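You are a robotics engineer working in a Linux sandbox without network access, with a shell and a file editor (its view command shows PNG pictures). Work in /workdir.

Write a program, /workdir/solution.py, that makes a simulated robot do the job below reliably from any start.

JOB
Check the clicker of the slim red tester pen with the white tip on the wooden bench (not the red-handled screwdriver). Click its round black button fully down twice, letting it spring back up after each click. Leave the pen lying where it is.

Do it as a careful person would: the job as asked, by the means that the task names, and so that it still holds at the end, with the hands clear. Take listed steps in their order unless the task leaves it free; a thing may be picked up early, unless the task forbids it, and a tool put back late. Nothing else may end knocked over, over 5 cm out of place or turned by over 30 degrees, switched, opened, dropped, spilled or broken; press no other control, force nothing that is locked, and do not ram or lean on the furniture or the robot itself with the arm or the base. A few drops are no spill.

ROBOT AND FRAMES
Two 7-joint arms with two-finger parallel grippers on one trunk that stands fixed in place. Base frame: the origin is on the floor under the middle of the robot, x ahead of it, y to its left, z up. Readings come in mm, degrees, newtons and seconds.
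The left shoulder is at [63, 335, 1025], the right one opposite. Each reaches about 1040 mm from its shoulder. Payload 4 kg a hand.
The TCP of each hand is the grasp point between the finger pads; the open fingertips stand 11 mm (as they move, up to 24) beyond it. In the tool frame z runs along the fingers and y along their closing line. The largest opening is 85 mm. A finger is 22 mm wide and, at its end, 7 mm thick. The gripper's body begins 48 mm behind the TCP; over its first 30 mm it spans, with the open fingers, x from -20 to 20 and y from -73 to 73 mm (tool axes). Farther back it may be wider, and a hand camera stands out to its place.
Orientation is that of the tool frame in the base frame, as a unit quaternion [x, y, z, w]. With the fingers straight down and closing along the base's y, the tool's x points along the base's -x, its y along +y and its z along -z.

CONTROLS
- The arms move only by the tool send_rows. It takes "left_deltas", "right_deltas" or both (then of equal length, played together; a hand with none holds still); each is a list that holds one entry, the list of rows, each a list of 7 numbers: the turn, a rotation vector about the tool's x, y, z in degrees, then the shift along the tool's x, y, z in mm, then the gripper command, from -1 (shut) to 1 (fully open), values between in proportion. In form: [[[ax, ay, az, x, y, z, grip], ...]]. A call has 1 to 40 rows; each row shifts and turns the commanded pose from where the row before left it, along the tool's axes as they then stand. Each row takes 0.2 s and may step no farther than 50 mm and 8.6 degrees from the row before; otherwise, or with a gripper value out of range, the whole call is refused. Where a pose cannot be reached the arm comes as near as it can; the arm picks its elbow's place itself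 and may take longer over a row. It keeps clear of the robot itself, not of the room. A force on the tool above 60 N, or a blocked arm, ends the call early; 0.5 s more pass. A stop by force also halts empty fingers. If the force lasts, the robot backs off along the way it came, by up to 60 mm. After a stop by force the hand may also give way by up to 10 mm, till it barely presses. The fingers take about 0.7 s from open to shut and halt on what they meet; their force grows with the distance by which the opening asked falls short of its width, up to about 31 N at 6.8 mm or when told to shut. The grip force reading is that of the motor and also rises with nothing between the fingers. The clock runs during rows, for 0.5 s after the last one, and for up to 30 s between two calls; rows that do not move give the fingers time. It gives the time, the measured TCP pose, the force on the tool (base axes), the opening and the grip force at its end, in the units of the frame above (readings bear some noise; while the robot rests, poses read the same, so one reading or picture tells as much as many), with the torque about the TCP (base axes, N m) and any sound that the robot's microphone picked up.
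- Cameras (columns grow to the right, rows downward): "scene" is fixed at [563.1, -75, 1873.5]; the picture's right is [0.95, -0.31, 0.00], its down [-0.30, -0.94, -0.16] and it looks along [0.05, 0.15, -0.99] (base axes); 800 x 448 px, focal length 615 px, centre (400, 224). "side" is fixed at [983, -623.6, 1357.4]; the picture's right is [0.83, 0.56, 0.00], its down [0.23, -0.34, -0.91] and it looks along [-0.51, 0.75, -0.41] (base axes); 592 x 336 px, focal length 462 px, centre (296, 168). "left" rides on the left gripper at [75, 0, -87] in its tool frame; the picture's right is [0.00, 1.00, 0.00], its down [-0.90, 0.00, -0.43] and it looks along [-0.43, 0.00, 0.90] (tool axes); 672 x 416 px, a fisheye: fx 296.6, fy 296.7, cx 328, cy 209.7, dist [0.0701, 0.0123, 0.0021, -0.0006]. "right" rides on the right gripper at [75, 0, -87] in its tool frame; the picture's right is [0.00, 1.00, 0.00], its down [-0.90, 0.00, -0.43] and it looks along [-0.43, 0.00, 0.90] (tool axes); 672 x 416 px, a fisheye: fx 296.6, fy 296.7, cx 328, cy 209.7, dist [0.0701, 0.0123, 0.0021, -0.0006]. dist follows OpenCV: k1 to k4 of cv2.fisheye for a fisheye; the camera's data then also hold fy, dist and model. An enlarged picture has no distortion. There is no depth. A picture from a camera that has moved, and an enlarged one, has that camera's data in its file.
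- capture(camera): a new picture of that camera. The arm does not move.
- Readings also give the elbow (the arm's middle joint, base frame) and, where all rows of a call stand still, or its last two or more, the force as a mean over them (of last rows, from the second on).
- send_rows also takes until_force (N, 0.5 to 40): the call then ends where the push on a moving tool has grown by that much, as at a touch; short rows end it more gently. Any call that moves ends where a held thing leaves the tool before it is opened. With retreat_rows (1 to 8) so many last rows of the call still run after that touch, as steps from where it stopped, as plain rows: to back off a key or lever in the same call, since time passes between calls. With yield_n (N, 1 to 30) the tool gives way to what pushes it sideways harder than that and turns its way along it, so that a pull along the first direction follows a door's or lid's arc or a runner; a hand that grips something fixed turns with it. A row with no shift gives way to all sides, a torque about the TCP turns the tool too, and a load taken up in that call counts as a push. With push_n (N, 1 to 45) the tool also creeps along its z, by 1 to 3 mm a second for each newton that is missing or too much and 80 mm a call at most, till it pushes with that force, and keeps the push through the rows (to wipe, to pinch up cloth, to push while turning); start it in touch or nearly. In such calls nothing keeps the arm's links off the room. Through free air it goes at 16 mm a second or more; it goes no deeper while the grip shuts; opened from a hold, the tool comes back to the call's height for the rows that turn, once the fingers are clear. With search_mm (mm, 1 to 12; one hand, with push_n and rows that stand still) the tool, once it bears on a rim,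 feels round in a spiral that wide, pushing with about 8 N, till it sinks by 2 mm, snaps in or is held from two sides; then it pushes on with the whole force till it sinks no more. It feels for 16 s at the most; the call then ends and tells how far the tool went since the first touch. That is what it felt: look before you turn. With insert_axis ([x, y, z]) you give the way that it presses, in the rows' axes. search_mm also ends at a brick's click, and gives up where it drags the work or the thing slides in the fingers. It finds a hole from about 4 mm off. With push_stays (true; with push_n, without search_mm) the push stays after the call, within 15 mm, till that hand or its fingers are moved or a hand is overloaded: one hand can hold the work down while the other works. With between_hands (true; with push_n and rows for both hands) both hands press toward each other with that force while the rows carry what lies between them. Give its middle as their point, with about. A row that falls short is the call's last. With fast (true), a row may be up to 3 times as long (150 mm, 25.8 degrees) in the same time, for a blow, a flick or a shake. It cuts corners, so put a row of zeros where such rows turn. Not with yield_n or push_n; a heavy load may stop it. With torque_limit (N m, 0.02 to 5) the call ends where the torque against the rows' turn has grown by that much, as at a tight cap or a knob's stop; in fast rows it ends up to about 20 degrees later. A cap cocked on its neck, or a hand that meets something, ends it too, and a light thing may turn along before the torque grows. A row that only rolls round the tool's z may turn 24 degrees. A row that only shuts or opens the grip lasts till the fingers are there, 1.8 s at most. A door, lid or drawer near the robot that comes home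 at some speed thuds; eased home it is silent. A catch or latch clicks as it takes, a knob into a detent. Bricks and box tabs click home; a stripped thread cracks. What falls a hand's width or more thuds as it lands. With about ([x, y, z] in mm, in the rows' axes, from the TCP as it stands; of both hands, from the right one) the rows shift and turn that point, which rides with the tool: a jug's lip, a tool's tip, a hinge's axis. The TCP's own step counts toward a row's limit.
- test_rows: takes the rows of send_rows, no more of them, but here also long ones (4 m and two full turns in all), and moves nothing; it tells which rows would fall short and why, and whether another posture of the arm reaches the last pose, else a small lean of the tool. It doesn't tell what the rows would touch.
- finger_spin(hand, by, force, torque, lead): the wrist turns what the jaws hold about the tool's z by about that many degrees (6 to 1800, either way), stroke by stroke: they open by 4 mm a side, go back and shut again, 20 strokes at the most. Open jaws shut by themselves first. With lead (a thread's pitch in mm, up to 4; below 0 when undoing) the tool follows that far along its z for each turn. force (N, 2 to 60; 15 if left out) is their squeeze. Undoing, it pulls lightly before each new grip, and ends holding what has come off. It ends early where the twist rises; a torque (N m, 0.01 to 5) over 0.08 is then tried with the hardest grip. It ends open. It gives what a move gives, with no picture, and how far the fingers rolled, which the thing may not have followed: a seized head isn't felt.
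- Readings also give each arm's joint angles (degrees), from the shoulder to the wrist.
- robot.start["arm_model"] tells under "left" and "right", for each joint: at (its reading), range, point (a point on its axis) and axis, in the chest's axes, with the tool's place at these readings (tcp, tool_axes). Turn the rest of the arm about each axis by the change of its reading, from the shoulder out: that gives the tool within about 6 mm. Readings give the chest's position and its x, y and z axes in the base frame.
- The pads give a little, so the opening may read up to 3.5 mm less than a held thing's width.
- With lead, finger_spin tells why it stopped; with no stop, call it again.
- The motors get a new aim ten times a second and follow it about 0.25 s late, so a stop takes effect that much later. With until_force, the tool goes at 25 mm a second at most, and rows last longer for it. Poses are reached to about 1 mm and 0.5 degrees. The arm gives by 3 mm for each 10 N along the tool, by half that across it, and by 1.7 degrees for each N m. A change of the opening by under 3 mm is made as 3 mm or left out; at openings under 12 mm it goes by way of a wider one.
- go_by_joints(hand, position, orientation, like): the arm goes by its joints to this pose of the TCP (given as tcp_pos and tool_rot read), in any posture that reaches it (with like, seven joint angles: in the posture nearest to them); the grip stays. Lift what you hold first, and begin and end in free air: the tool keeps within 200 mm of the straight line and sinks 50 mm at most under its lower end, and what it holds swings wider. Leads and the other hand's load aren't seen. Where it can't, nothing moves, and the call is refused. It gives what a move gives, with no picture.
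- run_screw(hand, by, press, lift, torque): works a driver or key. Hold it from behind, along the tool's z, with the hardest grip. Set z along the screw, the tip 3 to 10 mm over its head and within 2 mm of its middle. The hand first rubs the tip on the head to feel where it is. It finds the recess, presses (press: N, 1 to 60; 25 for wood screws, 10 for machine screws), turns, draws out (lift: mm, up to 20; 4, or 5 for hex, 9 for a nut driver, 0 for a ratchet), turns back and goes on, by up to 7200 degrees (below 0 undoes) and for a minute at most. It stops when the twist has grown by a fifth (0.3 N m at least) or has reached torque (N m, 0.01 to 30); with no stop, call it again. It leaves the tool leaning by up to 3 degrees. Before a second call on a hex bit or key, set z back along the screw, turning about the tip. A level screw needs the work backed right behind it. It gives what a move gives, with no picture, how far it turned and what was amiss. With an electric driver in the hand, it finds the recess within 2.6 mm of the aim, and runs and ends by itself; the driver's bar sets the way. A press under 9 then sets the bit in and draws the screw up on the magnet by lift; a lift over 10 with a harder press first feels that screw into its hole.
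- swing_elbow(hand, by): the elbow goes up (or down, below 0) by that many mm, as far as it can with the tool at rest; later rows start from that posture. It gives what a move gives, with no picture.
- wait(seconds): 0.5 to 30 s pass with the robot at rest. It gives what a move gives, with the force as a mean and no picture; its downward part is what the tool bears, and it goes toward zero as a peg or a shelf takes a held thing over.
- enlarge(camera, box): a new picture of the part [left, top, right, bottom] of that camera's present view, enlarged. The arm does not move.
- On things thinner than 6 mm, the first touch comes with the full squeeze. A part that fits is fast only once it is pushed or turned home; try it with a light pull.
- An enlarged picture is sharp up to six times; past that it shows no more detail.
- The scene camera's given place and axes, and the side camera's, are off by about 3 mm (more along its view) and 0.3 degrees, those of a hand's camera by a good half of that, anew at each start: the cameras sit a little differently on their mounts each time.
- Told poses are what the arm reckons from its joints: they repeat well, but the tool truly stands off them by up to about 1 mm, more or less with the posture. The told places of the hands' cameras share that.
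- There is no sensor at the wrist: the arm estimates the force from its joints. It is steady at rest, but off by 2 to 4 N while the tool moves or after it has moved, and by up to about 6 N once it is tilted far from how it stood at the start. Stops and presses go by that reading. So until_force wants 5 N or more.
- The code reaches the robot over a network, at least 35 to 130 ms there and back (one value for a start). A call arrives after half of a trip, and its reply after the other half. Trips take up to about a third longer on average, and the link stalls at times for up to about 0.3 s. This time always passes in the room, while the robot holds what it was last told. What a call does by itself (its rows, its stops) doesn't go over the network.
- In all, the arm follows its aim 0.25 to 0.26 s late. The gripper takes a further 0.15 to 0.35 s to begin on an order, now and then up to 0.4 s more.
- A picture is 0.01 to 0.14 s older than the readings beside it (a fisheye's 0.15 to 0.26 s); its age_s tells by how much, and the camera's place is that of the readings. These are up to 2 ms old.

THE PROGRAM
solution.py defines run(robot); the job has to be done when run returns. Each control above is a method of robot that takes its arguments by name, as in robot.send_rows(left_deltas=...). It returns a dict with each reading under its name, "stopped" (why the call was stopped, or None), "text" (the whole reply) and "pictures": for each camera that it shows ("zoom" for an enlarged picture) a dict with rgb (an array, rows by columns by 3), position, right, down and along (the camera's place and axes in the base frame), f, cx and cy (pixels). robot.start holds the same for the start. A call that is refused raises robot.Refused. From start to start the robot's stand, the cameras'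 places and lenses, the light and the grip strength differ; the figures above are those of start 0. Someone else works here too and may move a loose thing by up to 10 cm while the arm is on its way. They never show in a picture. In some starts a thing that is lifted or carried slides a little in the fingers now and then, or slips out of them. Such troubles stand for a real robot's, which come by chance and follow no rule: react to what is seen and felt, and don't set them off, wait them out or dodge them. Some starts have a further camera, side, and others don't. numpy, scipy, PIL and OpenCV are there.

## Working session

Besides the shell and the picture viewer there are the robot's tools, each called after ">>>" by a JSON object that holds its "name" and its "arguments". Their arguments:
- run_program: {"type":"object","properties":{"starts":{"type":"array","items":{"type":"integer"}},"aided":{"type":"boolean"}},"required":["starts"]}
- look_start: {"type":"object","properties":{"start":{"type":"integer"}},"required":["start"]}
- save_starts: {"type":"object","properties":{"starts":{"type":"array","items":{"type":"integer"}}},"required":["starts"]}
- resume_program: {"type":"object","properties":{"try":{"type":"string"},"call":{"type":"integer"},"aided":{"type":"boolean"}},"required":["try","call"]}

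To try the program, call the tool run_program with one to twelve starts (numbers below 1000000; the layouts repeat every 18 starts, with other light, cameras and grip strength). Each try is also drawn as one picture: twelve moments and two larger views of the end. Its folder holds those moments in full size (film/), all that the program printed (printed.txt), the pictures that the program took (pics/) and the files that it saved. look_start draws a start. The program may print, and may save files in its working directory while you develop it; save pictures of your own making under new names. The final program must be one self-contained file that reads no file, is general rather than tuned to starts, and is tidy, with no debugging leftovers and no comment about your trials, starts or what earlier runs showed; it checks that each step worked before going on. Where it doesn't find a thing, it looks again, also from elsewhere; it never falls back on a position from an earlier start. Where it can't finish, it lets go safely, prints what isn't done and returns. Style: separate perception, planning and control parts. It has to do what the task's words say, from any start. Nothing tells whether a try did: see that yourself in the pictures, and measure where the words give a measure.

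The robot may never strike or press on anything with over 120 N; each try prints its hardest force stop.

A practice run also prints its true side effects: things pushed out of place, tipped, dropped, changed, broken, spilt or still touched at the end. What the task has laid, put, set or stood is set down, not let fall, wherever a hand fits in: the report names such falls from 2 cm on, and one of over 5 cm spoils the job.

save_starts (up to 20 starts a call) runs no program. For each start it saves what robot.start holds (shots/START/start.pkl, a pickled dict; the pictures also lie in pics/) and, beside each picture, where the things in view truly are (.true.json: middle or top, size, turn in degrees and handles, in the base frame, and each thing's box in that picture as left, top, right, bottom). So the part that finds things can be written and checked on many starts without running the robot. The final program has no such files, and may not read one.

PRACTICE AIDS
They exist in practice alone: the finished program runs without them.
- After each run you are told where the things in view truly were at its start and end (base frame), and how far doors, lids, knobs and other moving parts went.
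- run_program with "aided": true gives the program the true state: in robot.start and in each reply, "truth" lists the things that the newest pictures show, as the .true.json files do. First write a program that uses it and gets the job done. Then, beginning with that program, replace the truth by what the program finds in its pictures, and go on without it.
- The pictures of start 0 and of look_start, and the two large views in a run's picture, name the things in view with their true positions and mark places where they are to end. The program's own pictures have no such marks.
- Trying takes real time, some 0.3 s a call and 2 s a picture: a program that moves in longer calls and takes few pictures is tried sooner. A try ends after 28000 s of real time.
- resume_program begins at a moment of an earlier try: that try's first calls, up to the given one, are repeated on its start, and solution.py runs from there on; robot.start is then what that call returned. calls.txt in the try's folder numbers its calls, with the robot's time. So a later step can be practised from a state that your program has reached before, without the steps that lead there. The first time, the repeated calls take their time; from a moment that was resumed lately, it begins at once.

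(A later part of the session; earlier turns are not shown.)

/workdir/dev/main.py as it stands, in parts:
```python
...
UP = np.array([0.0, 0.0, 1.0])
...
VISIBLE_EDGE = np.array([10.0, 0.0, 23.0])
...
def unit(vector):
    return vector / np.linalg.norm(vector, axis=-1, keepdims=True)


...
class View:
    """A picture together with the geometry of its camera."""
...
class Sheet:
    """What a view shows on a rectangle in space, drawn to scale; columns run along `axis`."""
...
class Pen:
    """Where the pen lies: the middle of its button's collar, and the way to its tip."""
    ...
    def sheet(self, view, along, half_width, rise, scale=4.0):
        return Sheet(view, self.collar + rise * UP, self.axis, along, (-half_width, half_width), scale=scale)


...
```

>>> {"name": "run_program", "arguments": {"starts": [1,2,3,4,5,6,7,8,9,10,11,12], "aided": true}}

```text
start 1: the program ran to its end; ended at 20 s after 23 calls; force stops 0; side effects: none; picture: runs/009_start1/film.png
truly, at the start (base frame, mm): volt stick button middle [816.0, -65.0, 906.0], slid to -0.0 (shut 0.0, open 4.0); pipe bender lever middle [311.0, 302.0, 935.0], turned to 0.0 degrees (shut 0.0, open 100.0); green pipe rag middle [573.0, 248.0, 882.0], its own corners [[436.0, 265.0, 881.0], [557.0, 111.0, 881.0], [700.0, 242.0, 881.0], [599.0, 376.0, 881.0]], 96% lying open; socket tester middle [721.0, 57.0, 886.0], turned -45.0 degrees
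truly, at the end (base frame, mm): volt stick button middle [816.0, -65.0, 906.0], slid to -0.0 (shut 0.0, open 4.0); volt stick middle [860.0, -34.0, 890.0], turned 35.0 degrees; socket tester middle [721.0, 57.0, 886.0], turned -45.0 degrees; cable detector button middle [940.0, -151.0, 917.0], slid to -0.0 (shut 0.0, open 4.0); cable detector middle [955.0, -134.0, 895.0], turned -40.0 degrees; pipe bender lever middle [311.0, 302.0, 935.0], turned to 0.0 degrees (shut 0.0, open 100.0); green pipe rag middle [573.0, 248.0, 882.0], its own corners [[436.0, 265.0, 881.0], [557.0, 111.0, 881.0], [700.0, 242.0, 881.0], [599.0, 376.0, 881.0]], 96% lying open; lever connector middle [897.0, 171.0, 889.0], turned -47.0 degrees; lever connector middle [879.0, 192.0, 889.0], turned -41.0 degrees; lever connector middle [860.0, 214.0, 889.0], turned -36.0 degrees; lever connector middle [833.0, 226.0, 889.0], turned -51.0 degrees; single steel back box middle [1018.0, 99.0, 897.0], turned -35.0 degrees; lever connector middle [928.0, 206.0, 889.0], turned -41.0 degrees; lever connector middle [905.0, 222.0, 889.0], turned -46.0 degrees; grey parts tray middle [898.0, 234.0, 900.0], turned -44.0 degrees; red screwdriver middle [1082.0, -247.0, 894.0], turned 50.0 degrees
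truly, parts that move: volt stick button slides from 0 (shut) to 4 (open) mm: -0 at the start, -0 to -0 on the way, -0 at the end; pipe bender lever turns from 0 (shut) to 100 (open) degrees: 0 at the start, 0 to 0 on the way, 0 at the end; cable detector button slides from 0 (shut) to 4 (open) mm: -0 at the start, -0 to -0 on the way, -0 at the end
scene 3 (array([   3.4,    2.4, -174.8]), np.float64(34.9), False)
side 1 None
S [-0.3  0.3 -0.6] (array([ 13.4,   6.2, -31.3]), np.float64(35.4), False) (array([ 1.5, -1.9,  0.9]), 0.83)
A [-0.1 -0.1  0.4] (array([ 10.3,  19.1, -35.7]), np.float64(35.2), False) None
B [-0.2 -0.2 -0.1] (array([  8. ,   4.4, -14.5]), np.float64(35.1), False) (array([ 1.2, -1.4,  0.7]), 0.81)
H [-0.4  0.4 -0.8] None (array([ 1.6, -1.9,  1. ]), 0.82)
B2 [-0.5 -0.3  0.1] (array([  7.9,   5. , -14.2]), np.float64(35.3), False) None

start 2: the program ran to its end; ended at 18 s after 28 calls; force stops 0; side effects: none; picture: runs/009_start2/film.png
truly, at the start (base frame, mm): volt stick button middle [816.0, 5.0, 906.0], slid to -0.0 (shut 0.0, open 4.0); pipe bender lever middle [311.0, 373.0, 935.0], turned to 0.0 degrees (shut 0.0, open 100.0); green pipe rag middle [573.0, 318.0, 882.0], its own corners [[436.0, 336.0, 881.0], [557.0, 181.0, 881.0], [700.0, 313.0, 881.0], [599.0, 446.0, 881.0]], 96% lying open; socket tester middle [721.0, 127.0, 886.0], turned -45.0 degrees
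truly, at the end (base frame, mm): volt stick button middle [816.0, 5.0, 906.0], slid to -0.0 (shut 0.0, open 4.0); volt stick middle [860.0, 36.0, 890.0], turned 35.0 degrees; socket tester middle [721.0, 127.0, 886.0], turned -45.0 degrees; cable detector button middle [940.0, -80.0, 917.0], slid to -0.0 (shut 0.0, open 4.0); cable detector middle [955.0, -63.0, 895.0], turned -40.0 degrees; pipe bender lever middle [311.0, 373.0, 935.0], turned to 0.0 degrees (shut 0.0, open 100.0); green pipe rag middle [573.0, 318.0, 882.0], its own corners [[436.0, 336.0, 881.0], [557.0, 181.0, 881.0], [700.0, 313.0, 881.0], [599.0, 446.0, 881.0]], 96% lying open; lever connector middle [897.0, 241.0, 889.0], turned -47.0 degrees; lever connector middle [879.0, 263.0, 889.0], turned -41.0 degrees; lever connector middle [860.0, 285.0, 889.0], turned -36.0 degrees; lever connector middle [833.0, 297.0, 889.0], turned -51.0 degrees; single steel back box middle [1018.0, 170.0, 897.0], turned -35.0 degrees; lever connector middle [928.0, 276.0, 889.0], turned -41.0 degrees; red screwdriver middle [1082.0, -177.0, 894.0], turned 50.0 degrees; lever connector middle [905.0, 292.0, 889.0], turned -46.0 degrees; grey parts tray middle [898.0, 304.0, 900.0], turned -44.0 degrees
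truly, parts that move: volt stick button slides from 0 (shut) to 4 (open) mm: -0 at the start, -0 to -0 on the way, -0 at the end; pipe bender lever turns from 0 (shut) to 100 (open) degrees: 0 at the start, 0 to 0 on the way, 0 at the end; cable detector button slides from 0 (shut) to 4 (open) mm: -0 at the start, -0 to -0 on the way, -0 at the end
scene 5 (array([  2.2,  -5. , -84.5]), np.float64(34.7), False)
side 1 None
S [-0.2  0.2  0.1] None (array([-1. , -1.4, -0.6]), 0.73)
A [-0.5 -0.2 -0.5] None None
B [-0.8  0.5 -0.2] None (array([-1. , -1.4, -0.6]), 0.69)
H [-0.2 -0.2 -0.2] None (array([-1.1, -2.4, -0.6]), 0.77)
B2 [0.  0.1 0.4] (array([ 11.2,   7.8, -27.2]), np.float64(34.9), False) None

start 3: the program ran to its end; ended at 18 s after 23 calls; force stops 0; side effects: none; picture: runs/009_start3/film.png
truly, at the start (base frame, mm): volt stick button middle [851.0, -30.0, 906.0], slid to -0.0 (shut 0.0, open 4.0); pipe bender lever middle [346.0, 338.0, 935.0], turned to 0.0 degrees (shut 0.0, open 100.0); green pipe rag middle [608.0, 283.0, 882.0], its own corners [[471.0, 301.0, 881.0], [592.0, 146.0, 881.0], [736.0, 278.0, 881.0], [634.0, 411.0, 881.0]], 96% lying open
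truly, at the end (base frame, mm): volt stick button middle [851.0, -30.0, 906.0], slid to -0.0 (shut 0.0, open 4.0); volt stick middle [895.0, 1.0, 890.0], turned 35.0 degrees; socket tester middle [757.0, 92.0, 886.0], turned -45.0 degrees; cable detector button middle [976.0, -116.0, 917.0], slid to -0.0 (shut 0.0, open 4.0); cable detector middle [990.0, -99.0, 895.0], turned -40.0 degrees; pipe bender lever middle [346.0, 338.0, 935.0], turned to 0.0 degrees (shut 0.0, open 100.0); lever connector middle [932.0, 206.0, 889.0], turned -47.0 degrees; lever connector middle [914.0, 227.0, 889.0], turned -41.0 degrees; lever connector middle [895.0, 250.0, 889.0], turned -36.0 degrees; lever connector middle [869.0, 261.0, 889.0], turned -51.0 degrees; single steel back box middle [1054.0, 135.0, 897.0], turned -35.0 degrees; lever connector middle [964.0, 241.0, 889.0], turned -41.0 degrees; lever connector middle [940.0, 257.0, 889.0], turned -46.0 degrees; red screwdriver middle [1117.0, -212.0, 894.0], turned 50.0 degrees; grey parts tray middle [933.0, 269.0, 900.0], turned -44.0 degrees; green pipe rag middle [608.0, 283.0, 882.0], its own corners [[471.0, 301.0, 881.0], [592.0, 146.0, 881.0], [736.0, 278.0, 881.0], [634.0, 411.0, 881.0]], 96% lying open
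truly, parts that move: volt stick button slides from 0 (shut) to 4 (open) mm: -0 at the start, -0 to -0 on the way, -0 at the end; pipe bender lever turns from 0 (shut) to 100 (open) degrees: 0 at the start, 0 to 0 on the way, 0 at the end; cable detector button slides from 0 (shut) to 4 (open) mm: -0 at the start, -0 to -0 on the way, -0 at the end
scene 1 (array([ 13. ,  11. , -97.8]), np.float64(35.2), False)
side 1 None
S [ 0.2  0.3 -0.2] (array([ 12.8,   2.5, -26.6]), np.float64(34.7), False) (array([-0. ,  1.7,  0. ]), 0.86)
A [ 0.  -0.4 -0.2] (array([  5.5,   6.8, -12.2]), np.float64(34.9), False) None
B [-0.2  0.5 -0.6] (array([ 7. ,  0.4, -6.6]), np.float64(34.7), False) (array([-0.,  2.,  0.]), 0.9)
H [-0.2  0.1  0.2] None (array([-0.4,  1.5, -0.2]), 0.9)
B2 [-0.5  0.1 -0.3] (array([ 7.2,  0.8, -7.4]), np.float64(34.7), False) None

start 4: the program ran to its end; ended at 17 s after 24 calls; force stops 0; side effects: none; picture: runs/009_start4/film.png
truly, at the start (base frame, mm): volt stick button middle [816.0, -65.0, 906.0], slid to -0.0 (shut 0.0, open 4.0); pipe bender lever middle [311.0, 302.0, 935.0], turned to 0.0 degrees (shut 0.0, open 100.0); green pipe rag middle [573.0, 247.0, 882.0], its own corners [[436.0, 265.0, 881.0], [557.0, 110.0, 881.0], [700.0, 242.0, 881.0], [599.0, 376.0, 881.0]], 96% lying open; socket tester middle [721.0, 57.0, 886.0], turned -45.0 degrees
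truly, at the end (base frame, mm): volt stick button middle [816.0, -65.0, 906.0], slid to -0.0 (shut 0.0, open 4.0); volt stick middle [860.0, -35.0, 890.0], turned 35.0 degrees; socket tester middle [721.0, 57.0, 886.0], turned -45.0 degrees; cable detector button middle [940.0, -151.0, 917.0], slid to -0.0 (shut 0.0, open 4.0); cable detector middle [955.0, -134.0, 895.0], turned -40.0 degrees; pipe bender lever middle [311.0, 302.0, 935.0], turned to 0.0 degrees (shut 0.0, open 100.0); green pipe rag middle [573.0, 247.0, 882.0], its own corners [[436.0, 265.0, 881.0], [557.0, 110.0, 881.0], [700.0, 242.0, 881.0], [599.0, 376.0, 881.0]], 96% lying open; lever connector middle [897.0, 170.0, 889.0], turned -47.0 degrees; lever connector middle [879.0, 192.0, 889.0], turned -41.0 degrees; lever connector middle [860.0, 214.0, 889.0], turned -36.0 degrees; lever connector middle [833.0, 226.0, 889.0], turned -51.0 degrees; single steel back box middle [1018.0, 99.0, 897.0], turned -35.0 degrees; lever connector middle [928.0, 205.0, 889.0], turned -41.0 degrees; lever connector middle [905.0, 221.0, 889.0], turned -46.0 degrees; grey parts tray middle [898.0, 233.0, 900.0], turned -44.0 degrees; red screwdriver middle [1082.0, -247.0, 894.0], turned 50.0 degrees
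truly, parts that move: volt stick button slides from 0 (shut) to 4 (open) mm: -0 at the start, -0 to -0 on the way, -0 at the end; pipe bender lever turns from 0 (shut) to 100 (open) degrees: 0 at the start, 0 to 0 on the way, 0 at the end; cable detector button slides from 0 (shut) to 4 (open) mm: -0 at the start, -0 to -0 on the way, -0 at the end
scene 4 (array([  15. ,    2.1, -110.6]), np.float64(34.9), False)
side 1 None
S [0.  0.2 0.2] (array([ 10.5,   0.5, -31.9]), np.float64(35.0), False) (array([-1.2,  2.1, -0.7]), 0.79)
A [ 0.1 -0.6 -0.1] (array([  3.6,   4.1, -18.3]), np.float64(35.0), False) None
B [-0.3  0.3  0.2] (array([  6.3,  -1. , -16.9]), np.float64(35.0), False) (array([-1.3,  0.9, -0.8]), 0.81)
H [-0.6  0.4 -0.1] None (array([-1. ,  1. , -0.6]), 0.82)
B2 [-0.  -0.4  0.2] (array([  5.9,  -0.3, -17.1]), np.float64(35.0), False) None

start 5: the program ran to its end; ended at 19 s after 23 calls; force stops 0; side effects: none; picture: runs/009_start5/film.png
truly, at the start (base frame, mm): volt stick button middle [816.0, 5.0, 906.0], slid to -0.0 (shut 0.0, open 4.0); pipe bender lever middle [311.0, 373.0, 935.0], turned to 0.0 degrees (shut 0.0, open 100.0); green pipe rag middle [573.0, 318.0, 882.0], its own corners [[436.0, 336.0, 881.0], [557.0, 181.0, 881.0], [700.0, 313.0, 881.0], [599.0, 446.0, 881.0]], 96% lying open; socket tester middle [721.0, 127.0, 886.0], turned -45.0 degrees
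truly, at the end (base frame, mm): volt stick button middle [816.0, 5.0, 906.0], slid to -0.0 (shut 0.0, open 4.0); volt stick middle [860.0, 36.0, 890.0], turned 35.0 degrees; socket tester middle [721.0, 127.0, 886.0], turned -45.0 degrees; cable detector button middle [940.0, -80.0, 917.0], slid to -0.0 (shut 0.0, open 4.0); cable detector middle [955.0, -63.0, 895.0], turned -40.0 degrees; pipe bender lever middle [311.0, 373.0, 935.0], turned to 0.0 degrees (shut 0.0, open 100.0); lever connector middle [897.0, 241.0, 889.0], turned -47.0 degrees; green pipe rag middle [573.0, 318.0, 882.0], its own corners [[436.0, 336.0, 881.0], [557.0, 181.0, 881.0], [700.0, 313.0, 881.0], [599.0, 446.0, 881.0]], 96% lying open; lever connector middle [879.0, 263.0, 889.0], turned -41.0 degrees; lever connector middle [860.0, 285.0, 889.0], turned -36.0 degrees; lever connector middle [833.0, 297.0, 889.0], turned -51.0 degrees; single steel back box middle [1018.0, 170.0, 897.0], turned -35.0 degrees; lever connector middle [928.0, 276.0, 889.0], turned -41.0 degrees; red screwdriver middle [1082.0, -177.0, 894.0], turned 50.0 degrees; lever connector middle [905.0, 292.0, 889.0], turned -46.0 degrees; grey parts tray middle [898.0, 304.0, 900.0], turned -44.0 degrees
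truly, parts that move: volt stick button slides from 0 (shut) to 4 (open) mm: -0 at the start, -0 to -0 on the way, -0 at the end; pipe bender lever turns from 0 (shut) to 100 (open) degrees: 0 at the start, 0 to 0 on the way, 0 at the end; cable detector button slides from 0 (shut) to 4 (open) mm: -0 at the start, -0 to -0 on the way, -0 at the end
scene 7 (array([  2.5,   0.5, -81. ]), np.float64(35.0), False)
side 1 None
S [-0.4  0.1  0.2] (array([ 12. ,   3.3, -28.4]), np.float64(35.1), False) (array([0.3, 1.2, 0.2]), 0.79)
A [-0.1 -0.4 -0.1] (array([  5. ,   7. , -17.6]), np.float64(35.1), False) None
B [-0.4 -0.1 -0.1] (array([  7.2,   2. , -14. ]), np.float64(35.0), False) (array([0.4, 0.6, 0.3]), 0.84)
H [-0.7  0.1 -0.3] None (array([0.4, 0.5, 0.3]), 0.84)
B2 [-0.3 -0.2  0.6] (array([  7.4,   2.4, -14.6]), np.float64(35.0), False) None

start 6: the program ran to its end; ended at 18 s after 24 calls; force stops 0; side effects: none; picture: runs/009_start6/film.png
truly, at the start (base frame, mm): volt stick button middle [851.0, -30.0, 906.0], slid to -0.0 (shut 0.0, open 4.0); pipe bender lever middle [346.0, 338.0, 935.0], turned to 0.0 degrees (shut 0.0, open 100.0); green pipe rag middle [608.0, 283.0, 882.0], its own corners [[471.0, 301.0, 881.0], [592.0, 146.0, 881.0], [736.0, 278.0, 881.0], [634.0, 411.0, 881.0]], 96% lying open; socket tester middle [757.0, 92.0, 886.0], turned -45.0 degrees
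truly, at the end (base frame, mm): volt stick button middle [851.0, -30.0, 906.0], slid to -0.0 (shut 0.0, open 4.0); volt stick middle [895.0, 1.0, 890.0], turned 35.0 degrees; socket tester middle [757.0, 92.0, 886.0], turned -45.0 degrees; cable detector button middle [976.0, -116.0, 917.0], slid to -0.0 (shut 0.0, open 4.0); cable detector middle [990.0, -99.0, 895.0], turned -40.0 degrees; pipe bender lever middle [346.0, 338.0, 935.0], turned to 0.0 degrees (shut 0.0, open 100.0); green pipe rag middle [608.0, 283.0, 882.0], its own corners [[471.0, 301.0, 881.0], [592.0, 146.0, 881.0], [736.0, 278.0, 881.0], [634.0, 411.0, 881.0]], 96% lying open; lever connector middle [914.0, 227.0, 889.0], turned -41.0 degrees; lever connector middle [895.0, 250.0, 889.0], turned -36.0 degrees; lever connector middle [869.0, 261.0, 889.0], turned -51.0 degrees; single steel back box middle [1054.0, 135.0, 897.0], turned -35.0 degrees; lever connector middle [964.0, 241.0, 889.0], turned -41.0 degrees; lever connector middle [940.0, 257.0, 889.0], turned -46.0 degrees; red screwdriver middle [1117.0, -212.0, 894.0], turned 50.0 degrees; grey parts tray middle [933.0, 269.0, 900.0], turned -44.0 degrees; lever connector middle [928.0, 283.0, 889.0], turned -46.0 degrees
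truly, parts that move: volt stick button slides from 0 (shut) to 4 (open) mm: -0 at the start, -0 to -0 on the way, -0 at the end; pipe bender lever turns from 0 (shut) to 100 (open) degrees: 0 at the start, 0 to 0 on the way, 0 at the end; cable detector button slides from 0 (shut) to 4 (open) mm: -0 at the start, -0 to -0 on the way, -0 at the end
scene 2 None
side 1 None
S [0.1 0.  0. ] (array([ 12.4,   5.2, -29.7]), np.float64(35.1), False) (array([-0.1, -0.2, -0.1]), 0.81)
A [ 0.2 -0.3 -0.1] (array([  5.2,   9.5, -16.4]), np.float64(35.1), False) None
B [-0.4 -0.4  0. ] (array([  7.1,   3.4, -10.1]), np.float64(35.0), False) (array([ 0.5, -1.4,  0.3]), 0.84)
H [-0.1 -0.2  0.3] None (array([-0.3, -0.9, -0.2]), 0.86)
B2 [-0.6 -0.7 -0.1] (array([  5.6,   3.2, -10. ]), np.float64(35.2), False) None

start 7: the program ran to its end; ended at 20 s after 26 calls; force stops 0; side effects: none; picture: runs/009_start7/film.png
truly, at the start (base frame, mm): volt stick button middle [816.0, -65.0, 906.0], slid to -0.0 (shut 0.0, open 4.0); pipe bender lever middle [311.0, 302.0, 935.0], turned to 0.0 degrees (shut 0.0, open 100.0); green pipe rag middle [573.0, 247.0, 882.0], its own corners [[436.0, 265.0, 881.0], [557.0, 110.0, 881.0], [700.0, 242.0, 881.0], [599.0, 376.0, 881.0]], 96% lying open; socket tester middle [721.0, 57.0, 886.0], turned -45.0 degrees
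truly, at the end (base frame, mm): volt stick button middle [816.0, -65.0, 906.0], slid to -0.0 (shut 0.0, open 4.0); volt stick middle [860.0, -35.0, 890.0], turned 35.0 degrees; socket tester middle [721.0, 57.0, 886.0], turned -45.0 degrees; cable detector button middle [940.0, -151.0, 917.0], slid to -0.0 (shut 0.0, open 4.0); cable detector middle [955.0, -134.0, 895.0], turned -40.0 degrees; pipe bender lever middle [311.0, 302.0, 935.0], turned to 0.0 degrees (shut 0.0, open 100.0); green pipe rag middle [573.0, 247.0, 882.0], its own corners [[436.0, 265.0, 881.0], [557.0, 110.0, 881.0], [700.0, 242.0, 881.0], [599.0, 376.0, 881.0]], 96% lying open; lever connector middle [897.0, 170.0, 889.0], turned -47.0 degrees; lever connector middle [879.0, 192.0, 889.0], turned -41.0 degrees; lever connector middle [860.0, 214.0, 889.0], turned -36.0 degrees; lever connector middle [833.0, 226.0, 889.0], turned -51.0 degrees; single steel back box middle [1018.0, 99.0, 897.0], turned -35.0 degrees; lever connector middle [928.0, 205.0, 889.0], turned -41.0 degrees; lever connector middle [905.0, 221.0, 889.0], turned -46.0 degrees; grey parts tray middle [898.0, 233.0, 900.0], turned -44.0 degrees; red screwdriver middle [1082.0, -247.0, 894.0], turned 50.0 degrees
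truly, parts that move: volt stick button slides from 0 (shut) to 4 (open) mm: -0 at the start, -0 to -0 on the way, -0 at the end; pipe bender lever turns from 0 (shut) to 100 (open) degrees: 0 at the start, 0 to 0 on the way, 0 at the end; cable detector button slides from 0 (shut) to 4 (open) mm: -0 at the start, -0 to -0 on the way, -0 at the end
scene 2 (array([ 12.9,  -3.1, -68. ]), np.float64(35.0), False)
side 3 None
S [ 0.1  0.5 -0.1] (array([  8.1,   1.9, -25.4]), np.float64(35.2), False) (array([-1.4,  1.9, -0.8]), 0.82)
A [-0.3 -0.6 -0.8] (array([  2.7,   6.1, -14.5]), np.float64(35.2), False) None
B [-0.6  0.4 -0.1] (array([  4.4,   0.9, -11.5]), np.float64(35.0), False) (array([-1.4,  1.1, -0.8]), 0.82)
H [-0.2 -0.   0.3] None (array([-1.5,  1.6, -0.9]), 0.82)
B2 [-0.3 -0.6 -0.2] (array([  4.5,   1.4, -11.5]), np.float64(35.1), False) None

start 8: the program ran to its end; ended at 19 s after 23 calls; force stops 0; side effects: none; picture: runs/009_start8/film.png
truly, at the start (base frame, mm): volt stick button middle [816.0, 5.0, 906.0], slid to -0.0 (shut 0.0, open 4.0); pipe bender lever middle [311.0, 373.0, 935.0], turned to 0.0 degrees (shut 0.0, open 100.0); green pipe rag middle [573.0, 318.0, 882.0], its own corners [[436.0, 336.0, 881.0], [557.0, 181.0, 881.0], [700.0, 313.0, 881.0], [599.0, 446.0, 881.0]], 96% lying open; socket tester middle [721.0, 127.0, 886.0], turned -45.0 degrees
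truly, at the end (base frame, mm): volt stick button middle [816.0, 5.0, 906.0], slid to -0.0 (shut 0.0, open 4.0); volt stick middle [860.0, 36.0, 890.0], turned 35.0 degrees; socket tester middle [721.0, 127.0, 886.0], turned -45.0 degrees; cable detector button middle [940.0, -80.0, 917.0], slid to -0.0 (shut 0.0, open 4.0); cable detector middle [955.0, -64.0, 895.0], turned -40.0 degrees; pipe bender lever middle [311.0, 373.0, 935.0], turned to 0.0 degrees (shut 0.0, open 100.0); green pipe rag middle [573.0, 318.0, 882.0], its own corners [[436.0, 336.0, 881.0], [557.0, 181.0, 881.0], [700.0, 313.0, 881.0], [599.0, 446.0, 881.0]], 96% lying open; lever connector middle [897.0, 241.0, 889.0], turned -47.0 degrees; lever connector middle [879.0, 262.0, 889.0], turned -41.0 degrees; lever connector middle [860.0, 285.0, 889.0], turned -36.0 degrees; lever connector middle [833.0, 297.0, 889.0], turned -51.0 degrees; single steel back box middle [1018.0, 170.0, 897.0], turned -35.0 degrees; lever connector middle [928.0, 276.0, 889.0], turned -41.0 degrees; red screwdriver middle [1082.0, -177.0, 894.0], turned 50.0 degrees; lever connector middle [905.0, 292.0, 889.0], turned -46.0 degrees; grey parts tray middle [898.0, 304.0, 900.0], turned -44.0 degrees
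truly, parts that move: volt stick button slides from 0 (shut) to 4 (open) mm: -0 at the start, -0 to -0 on the way, -0 at the end; pipe bender lever turns from 0 (shut) to 100 (open) degrees: 0 at the start, 0 to 0 on the way, 0 at the end; cable detector button slides from 0 (shut) to 4 (open) mm: -0 at the start, -0 to -0 on the way, -0 at the end
scene 4 (array([  -7.7,   -3.6, -158. ]), np.float64(35.1), False)
side 1 None
S [0.2 0.3 0.4] (array([ 12.2,   5.5, -28.3]), np.float64(35.1), False) (array([0.5, 1.1, 0.3]), 0.85)
A [-0.3  0.1  0.3] (array([  4.7,   8.1, -13.2]), np.float64(35.2), False) None
B [0.  0.3 0.4] (array([ 6.7,  2.7, -9.9]), np.float64(35.2), False) (array([0.5, 1.1, 0.3]), 0.86)
H [-0.3  0.3 -0.1] None (array([0.5, 1.4, 0.3]), 0.87)
B2 [ 0.3 -0.1  0.4] (array([ 6.6,  2.8, -9.9]), np.float64(35.2), False) None

start 9: the program ran to its end; ended at 18 s after 24 calls; force stops 0; side effects: none; picture: runs/009_start9/film.png
truly, at the start (base frame, mm): volt stick button middle [851.0, -30.0, 906.0], slid to -0.0 (shut 0.0, open 4.0); pipe bender lever middle [346.0, 338.0, 935.0], turned to 0.0 degrees (shut 0.0, open 100.0); green pipe rag middle [608.0, 283.0, 882.0], its own corners [[471.0, 301.0, 881.0], [592.0, 146.0, 881.0], [736.0, 278.0, 881.0], [634.0, 411.0, 881.0]], 96% lying open; socket tester middle [757.0, 92.0, 886.0], turned -45.0 degrees
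truly, at the end (base frame, mm): volt stick button middle [851.0, -30.0, 906.0], slid to -0.0 (shut 0.0, open 4.0); volt stick middle [895.0, 1.0, 890.0], turned 35.0 degrees; socket tester middle [757.0, 92.0, 886.0], turned -45.0 degrees; cable detector button middle [976.0, -116.0, 917.0], slid to -0.0 (shut 0.0, open 4.0); cable detector middle [990.0, -99.0, 895.0], turned -40.0 degrees; pipe bender lever middle [346.0, 338.0, 935.0], turned to 0.0 degrees (shut 0.0, open 100.0); green pipe rag middle [608.0, 283.0, 882.0], its own corners [[471.0, 301.0, 881.0], [592.0, 146.0, 881.0], [736.0, 278.0, 881.0], [634.0, 411.0, 881.0]], 96% lying open; lever connector middle [932.0, 206.0, 889.0], turned -47.0 degrees; lever connector middle [914.0, 227.0, 889.0], turned -41.0 degrees; lever connector middle [895.0, 250.0, 889.0], turned -36.0 degrees; lever connector middle [869.0, 261.0, 889.0], turned -51.0 degrees; single steel back box middle [1054.0, 135.0, 897.0], turned -35.0 degrees; lever connector middle [964.0, 241.0, 889.0], turned -41.0 degrees; lever connector middle [940.0, 257.0, 889.0], turned -46.0 degrees; red screwdriver middle [1117.0, -212.0, 894.0], turned 50.0 degrees; grey parts tray middle [933.0, 269.0, 900.0], turned -44.0 degrees
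truly, parts that move: volt stick button slides from 0 (shut) to 4 (open) mm: -0 at the start, -0 to -0 on the way, -0 at the end; pipe bender lever turns from 0 (shut) to 100 (open) degrees: 0 at the start, 0 to 0 on the way, 0 at the end; cable detector button slides from 0 (shut) to 4 (open) mm: -0 at the start, -0 to -0 on the way, -0 at the end
scene 4 (array([  6.9,  11.9, -64.4]), np.float64(34.9), False)
side 2 None
S [0.2 0.1 0. ] (array([  6. ,   2.5, -23.7]), np.float64(35.3), False) (array([-2.4,  0.2, -1.4]), 0.74)
A [-0.2 -0.1  0. ] (array([  0.4,   5. , -11.4]), np.float64(35.0), False) None
B [-0.6 -0.2  0. ] (array([  2.7,   0.9, -10.4]), np.float64(35.1), False) (array([-2.6,  0. , -1.5]), 0.86)
H [-1.  -0.1 -0.7] None (array([-2. , -0.5, -1.2]), 0.86)
B2 [-0.8 -0.5 -0.1] (array([  2.9,   0.9, -10.6]), np.float64(35.3), False) None

start 10: the program ran to its end; ended at 18 s after 24 calls; force stops 0; side effects: none; picture: runs/009_start10/film.png
truly, at the start (base frame, mm): volt stick button middle [816.0, -65.0, 906.0], slid to -0.0 (shut 0.0, open 4.0); pipe bender lever middle [311.0, 302.0, 935.0], turned to 0.0 degrees (shut 0.0, open 100.0); green pipe rag middle [573.0, 248.0, 882.0], its own corners [[436.0, 265.0, 881.0], [557.0, 111.0, 881.0], [700.0, 242.0, 881.0], [599.0, 376.0, 881.0]], 96% lying open; socket tester middle [721.0, 57.0, 886.0], turned -45.0 degrees
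truly, at the end (base frame, mm): volt stick button middle [816.0, -65.0, 906.0], slid to -0.0 (shut 0.0, open 4.0); volt stick middle [860.0, -34.0, 890.0], turned 35.0 degrees; socket tester middle [721.0, 57.0, 886.0], turned -45.0 degrees; cable detector button middle [940.0, -151.0, 917.0], slid to -0.0 (shut 0.0, open 4.0); cable detector middle [955.0, -134.0, 895.0], turned -40.0 degrees; pipe bender lever middle [311.0, 302.0, 935.0], turned to 0.0 degrees (shut 0.0, open 100.0); green pipe rag middle [573.0, 248.0, 882.0], its own corners [[436.0, 265.0, 881.0], [557.0, 111.0, 881.0], [700.0, 242.0, 881.0], [599.0, 376.0, 881.0]], 96% lying open; lever connector middle [897.0, 171.0, 889.0], turned -47.0 degrees; lever connector middle [879.0, 192.0, 889.0], turned -41.0 degrees; lever connector middle [860.0, 214.0, 889.0], turned -36.0 degrees; lever connector middle [833.0, 226.0, 889.0], turned -51.0 degrees; single steel back box middle [1018.0, 99.0, 897.0], turned -35.0 degrees; lever connector middle [928.0, 206.0, 889.0], turned -41.0 degrees; lever connector middle [905.0, 222.0, 889.0], turned -46.0 degrees; grey parts tray middle [898.0, 234.0, 900.0], turned -44.0 degrees; red screwdriver middle [1082.0, -247.0, 894.0], turned 50.0 degrees
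truly, parts that move: volt stick button slides from 0 (shut) to 4 (open) mm: -0 at the start, -0 to -0 on the way, -0 at the end; pipe bender lever turns from 0 (shut) to 100 (open) degrees: 0 at the start, 0 to 0 on the way, 0 at the end; cable detector button slides from 0 (shut) to 4 (open) mm: -0 at the start, -0 to -0 on the way, -0 at the end
scene 8 (array([  -2.4,   -2.3, -109.8]), np.float64(34.9), False)
side 1 None
S [-0.2 -0.2 -0.2] (array([ 12.1,   1.6, -28.5]), np.float64(34.9), False) (array([-0.3,  1.4, -0.2]), 0.84)
A [-0.2 -0.4 -0.5] (array([  4.5,   5. , -15.7]), np.float64(34.9), False) None
B [-0.6  0.4  0. ] (array([  6.1,  -0. , -11.1]), np.float64(34.9), False) (array([-0.5,  1.2, -0.3]), 0.83)
H [-0.1  0.2 -0.9] None (array([-0.6,  0.9, -0.4]), 0.86)
B2 [-0.5  0.1  0.3] (array([  5.3,   0.3, -11.6]), np.float64(35.0), False) None

start 11: the program ran to its end; ended at 18 s after 23 calls; force stops 0; side effects: none; picture: runs/009_start11/film.png
truly, at the start (base frame, mm): volt stick button middle [816.0, 5.0, 906.0], slid to -0.0 (shut 0.0, open 4.0); pipe bender lever middle [311.0, 373.0, 935.0], turned to 0.0 degrees (shut 0.0, open 100.0); green pipe rag middle [573.0, 318.0, 882.0], its own corners [[436.0, 336.0, 881.0], [557.0, 181.0, 881.0], [700.0, 313.0, 881.0], [599.0, 446.0, 881.0]], 96% lying open
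truly, at the end (base frame, mm): volt stick button middle [816.0, 5.0, 906.0], slid to -0.0 (shut 0.0, open 4.0); volt stick middle [860.0, 36.0, 890.0], turned 35.0 degrees; socket tester middle [721.0, 127.0, 886.0], turned -45.0 degrees; cable detector button middle [940.0, -80.0, 917.0], slid to -0.0 (shut 0.0, open 4.0); cable detector middle [955.0, -64.0, 895.0], turned -40.0 degrees; lever connector middle [897.0, 241.0, 889.0], turned -47.0 degrees; pipe bender lever middle [311.0, 373.0, 935.0], turned to 0.0 degrees (shut 0.0, open 100.0); lever connector middle [879.0, 262.0, 889.0], turned -41.0 degrees; lever connector middle [860.0, 285.0, 889.0], turned -36.0 degrees; lever connector middle [833.0, 297.0, 889.0], turned -51.0 degrees; single steel back box middle [1018.0, 170.0, 897.0], turned -35.0 degrees; red screwdriver middle [1082.0, -177.0, 894.0], turned 50.0 degrees; lever connector middle [928.0, 276.0, 889.0], turned -41.0 degrees; lever connector middle [905.0, 292.0, 889.0], turned -46.0 degrees; grey parts tray middle [898.0, 304.0, 900.0], turned -44.0 degrees; lever connector middle [893.0, 318.0, 889.0], turned -46.0 degrees
truly, parts that move: volt stick button slides from 0 (shut) to 4 (open) mm: -0 at the start, -0 to -0 on the way, -0 at the end; pipe bender lever turns from 0 (shut) to 100 (open) degrees: 0 at the start, 0 to 0 on the way, 0 at the end; cable detector button slides from 0 (shut) to 4 (open) mm: -0 at the start, -0 to -0 on the way, -0 at the end
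scene 3 (array([  30.7,    7.9, -173.7]), np.float64(35.1), False)
side 1 None
S [-0.5  0.2 -0.4] (array([  9.4,   6.7, -29. ]), np.float64(35.1), False) (array([-0.5, -1.1, -0.3]), 0.83)
A [-0.2 -0.1 -0.5] (array([  1.8,  10. , -11. ]), np.float64(35.0), False) None
B [-0.5  0.1 -0.3] (array([ 3.5,  3.3, -8.9]), np.float64(35.1), False) (array([-0.8, -1.2, -0.4]), 0.83)
H [-0.3 -0.2  0. ] None (array([-0.8, -1.6, -0.4]), 0.84)
B2 [-0.3 -0.3  0. ] (array([ 2.4,  3.2, -5.7]), np.float64(35.0), False) None

start 12: the program ran to its end; ended at 18 s after 25 calls; force stops 0; side effects: none; picture: runs/009_start12/film.png
truly, at the start (base frame, mm): volt stick button middle [816.0, -65.0, 906.0], slid to -0.0 (shut 0.0, open 4.0); pipe bender lever middle [311.0, 302.0, 935.0], turned to 0.0 degrees (shut 0.0, open 100.0); green pipe rag middle [573.0, 247.0, 882.0], its own corners [[436.0, 265.0, 881.0], [557.0, 110.0, 881.0], [700.0, 242.0, 881.0], [599.0, 376.0, 881.0]], 96% lying open; socket tester middle [721.0, 57.0, 886.0], turned -45.0 degrees
truly, at the end (base frame, mm): volt stick button middle [816.0, -65.0, 906.0], slid to -0.0 (shut 0.0, open 4.0); volt stick middle [860.0, -35.0, 890.0], turned 35.0 degrees; socket tester middle [721.0, 57.0, 886.0], turned -45.0 degrees; cable detector button middle [940.0, -151.0, 917.0], slid to -0.0 (shut 0.0, open 4.0); cable detector middle [955.0, -134.0, 895.0], turned -40.0 degrees; pipe bender lever middle [311.0, 302.0, 935.0], turned to 0.0 degrees (shut 0.0, open 100.0); green pipe rag middle [573.0, 247.0, 882.0], its own corners [[436.0, 265.0, 881.0], [557.0, 110.0, 881.0], [700.0, 242.0, 881.0], [599.0, 376.0, 881.0]], 96% lying open; lever connector middle [897.0, 170.0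, 889.0], turned -47.0 degrees; lever connector middle [879.0, 192.0, 889.0], turned -41.0 degrees; lever connector middle [860.0, 214.0, 889.0], turned -36.0 degrees; lever connector middle [833.0, 226.0, 889.0], turned -51.0 degrees; single steel back box middle [1018.0, 99.0, 897.0], turned -35.0 degrees; lever connector middle [928.0, 205.0, 889.0], turned -41.0 degrees; lever connector middle [905.0, 221.0, 889.0], turned -46.0 degrees; grey parts tray middle [898.0, 233.0, 900.0], turned -44.0 degrees; red screwdriver middle [1082.0, -247.0, 894.0], turned 50.0 degrees
truly, parts that move: volt stick button slides from 0 (shut) to 4 (open) mm: -0 at the start, -0 to -0 on the way, -0 at the end; pipe bender lever turns from 0 (shut) to 100 (open) degrees: 0 at the start, 0 to 0 on the way, 0 at the end; cable detector button slides from 0 (shut) to 4 (open) mm: -0 at the start, -0 to -0 on the way, -0 at the end
scene 3 (array([  7.5,  12.4, -70.2]), np.float64(34.9), False)
side 2 None
S [-0.6  0.1 -0.1] (array([ 13.7,   3.6, -29.6]), np.float64(34.9), False) (array([ 1.4, -0.7,  0.8]), 0.82)
A [ 0.2 -0.5  0.1] None None
B [-0.4 -0.   0.2] (array([  9.3,   3. , -14.1]), np.float64(35.0), False) (array([ 1.1, -0.5,  0.6]), 0.71)
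H [-0.3  0.3 -0.3] None (array([1.1, 0.6, 0.6]), 0.74)
B2 [-0.5 -0.2 -0.4] (array([  8.5,   2.7, -13.3]), np.float64(35.1), False) None
```

```bash
cd /workdir; ls runs/009_start2 runs/009_start2/pics | tr '\n' ' '; cat > dev/data.py <<'EOF'
import sys,pickle,json,glob,numpy as np,cv2,os
from PIL import Image
sys.path.insert(0,'dev')
def load(f):
    p=json.load(open(f[:-4]+'.json'));p['rgb']=np.array(Image.open(f).convert('RGB'));return p
def pics(d): return [(os.path.basename(f)[:-4],load(f)) for f in sorted(glob.glob(d+'/pics/*.png'))]
def stops(d):
    """hand-camera stops: list of (wide picture, [zooms])"""
    out=[]
    for n,p in pics(d):
        if n.startswith('000'): continue
        if n.endswith(('right','left')): out.append((p,[]))
        elif out: out[-1][1].append(p)
    return out
EOF
cat > dev/t2.py <<'EOF'
from data import *
from main import *
rows=[]
for i in (2,6,12,3,9):
    d=f'runs/009_start{i}';log=pickle.load(open(d+'/log.pkl','rb'));st=stops(d);B=log[0]['B']
    pen=Pen(B-7*UP,np.array([np.cos(.611),np.sin(.611),0]))
    sc=[p for n,p in pics(d) if 'zoom' in n and p['position'][2]>1700]
    best=max(sc,key=lambda p:pen.sheet(View(p),(-16,16),16,0).seen.mean())
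    ims=[pen.sheet(View(p),(-16,16),16,0,8).rgb for p in (best,st[0][1][0],st[1][1][-1],st[2][1][-1],st[4][1][-1])]
    for k in (2,3):
        Rm=Rotation.from_quat(log[k]['q']);e=log[k]['p']+Rm.apply(VISIBLE_EDGE);v=View(st[k][1][-2 if k==2 else -1])
        sight=unit(e-v.position);axis=unit(np.cross(Rm.apply([0,1.,0]),sight))
        ims.append(Sheet(v,e,axis,(-16,16),(-16,16),normal=sight,scale=8).rgb)
    rows.append(np.hstack(ims))
Image.fromarray((255*(np.vstack(rows)/255)**.75).astype(np.uint8)).save('dev/z.png')
EOF
python3 dev/t2.py
```

```text
runs/009_start2: calls.txt film film.png log.pkl pics printed.txt solution.py  runs/009_start2/pics: 000_left.json 000_left.png 000_right.json 000_right.png 000_scene.json 000_scene.png 000_side.json 000_side.png 001_zoom.json 001_zoom.png 002_zoom.json 002_zoom.png 006_right.json 006_right.png 007_zoom.json 007_zoom.png 008_zoom.json 008_zoom.png 009_zoom.json 009_zoom.png 010_zoom.json 010_zoom.png 011_zoom.json 011_zoom.png 012_zoom.json 012_zoom.png 014_right.json 014_right.png 015_zoom.json 015_zoom.png 016_zoom.json 016_zoom.png 017_zoom.json 017_zoom.png 019_right.json 019_right.png 020_zoom.json 020_zoom.png 021_zoom.json 021_zoom.png 022_zoom.json 022_zoom.png 025_right.json 025_right.png 026_zoom.json 026_zoom.png 028_right.json 028_right.png 029_zoom.json 029_zoom.png 030_zoom.json 030_zoom.png 
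```

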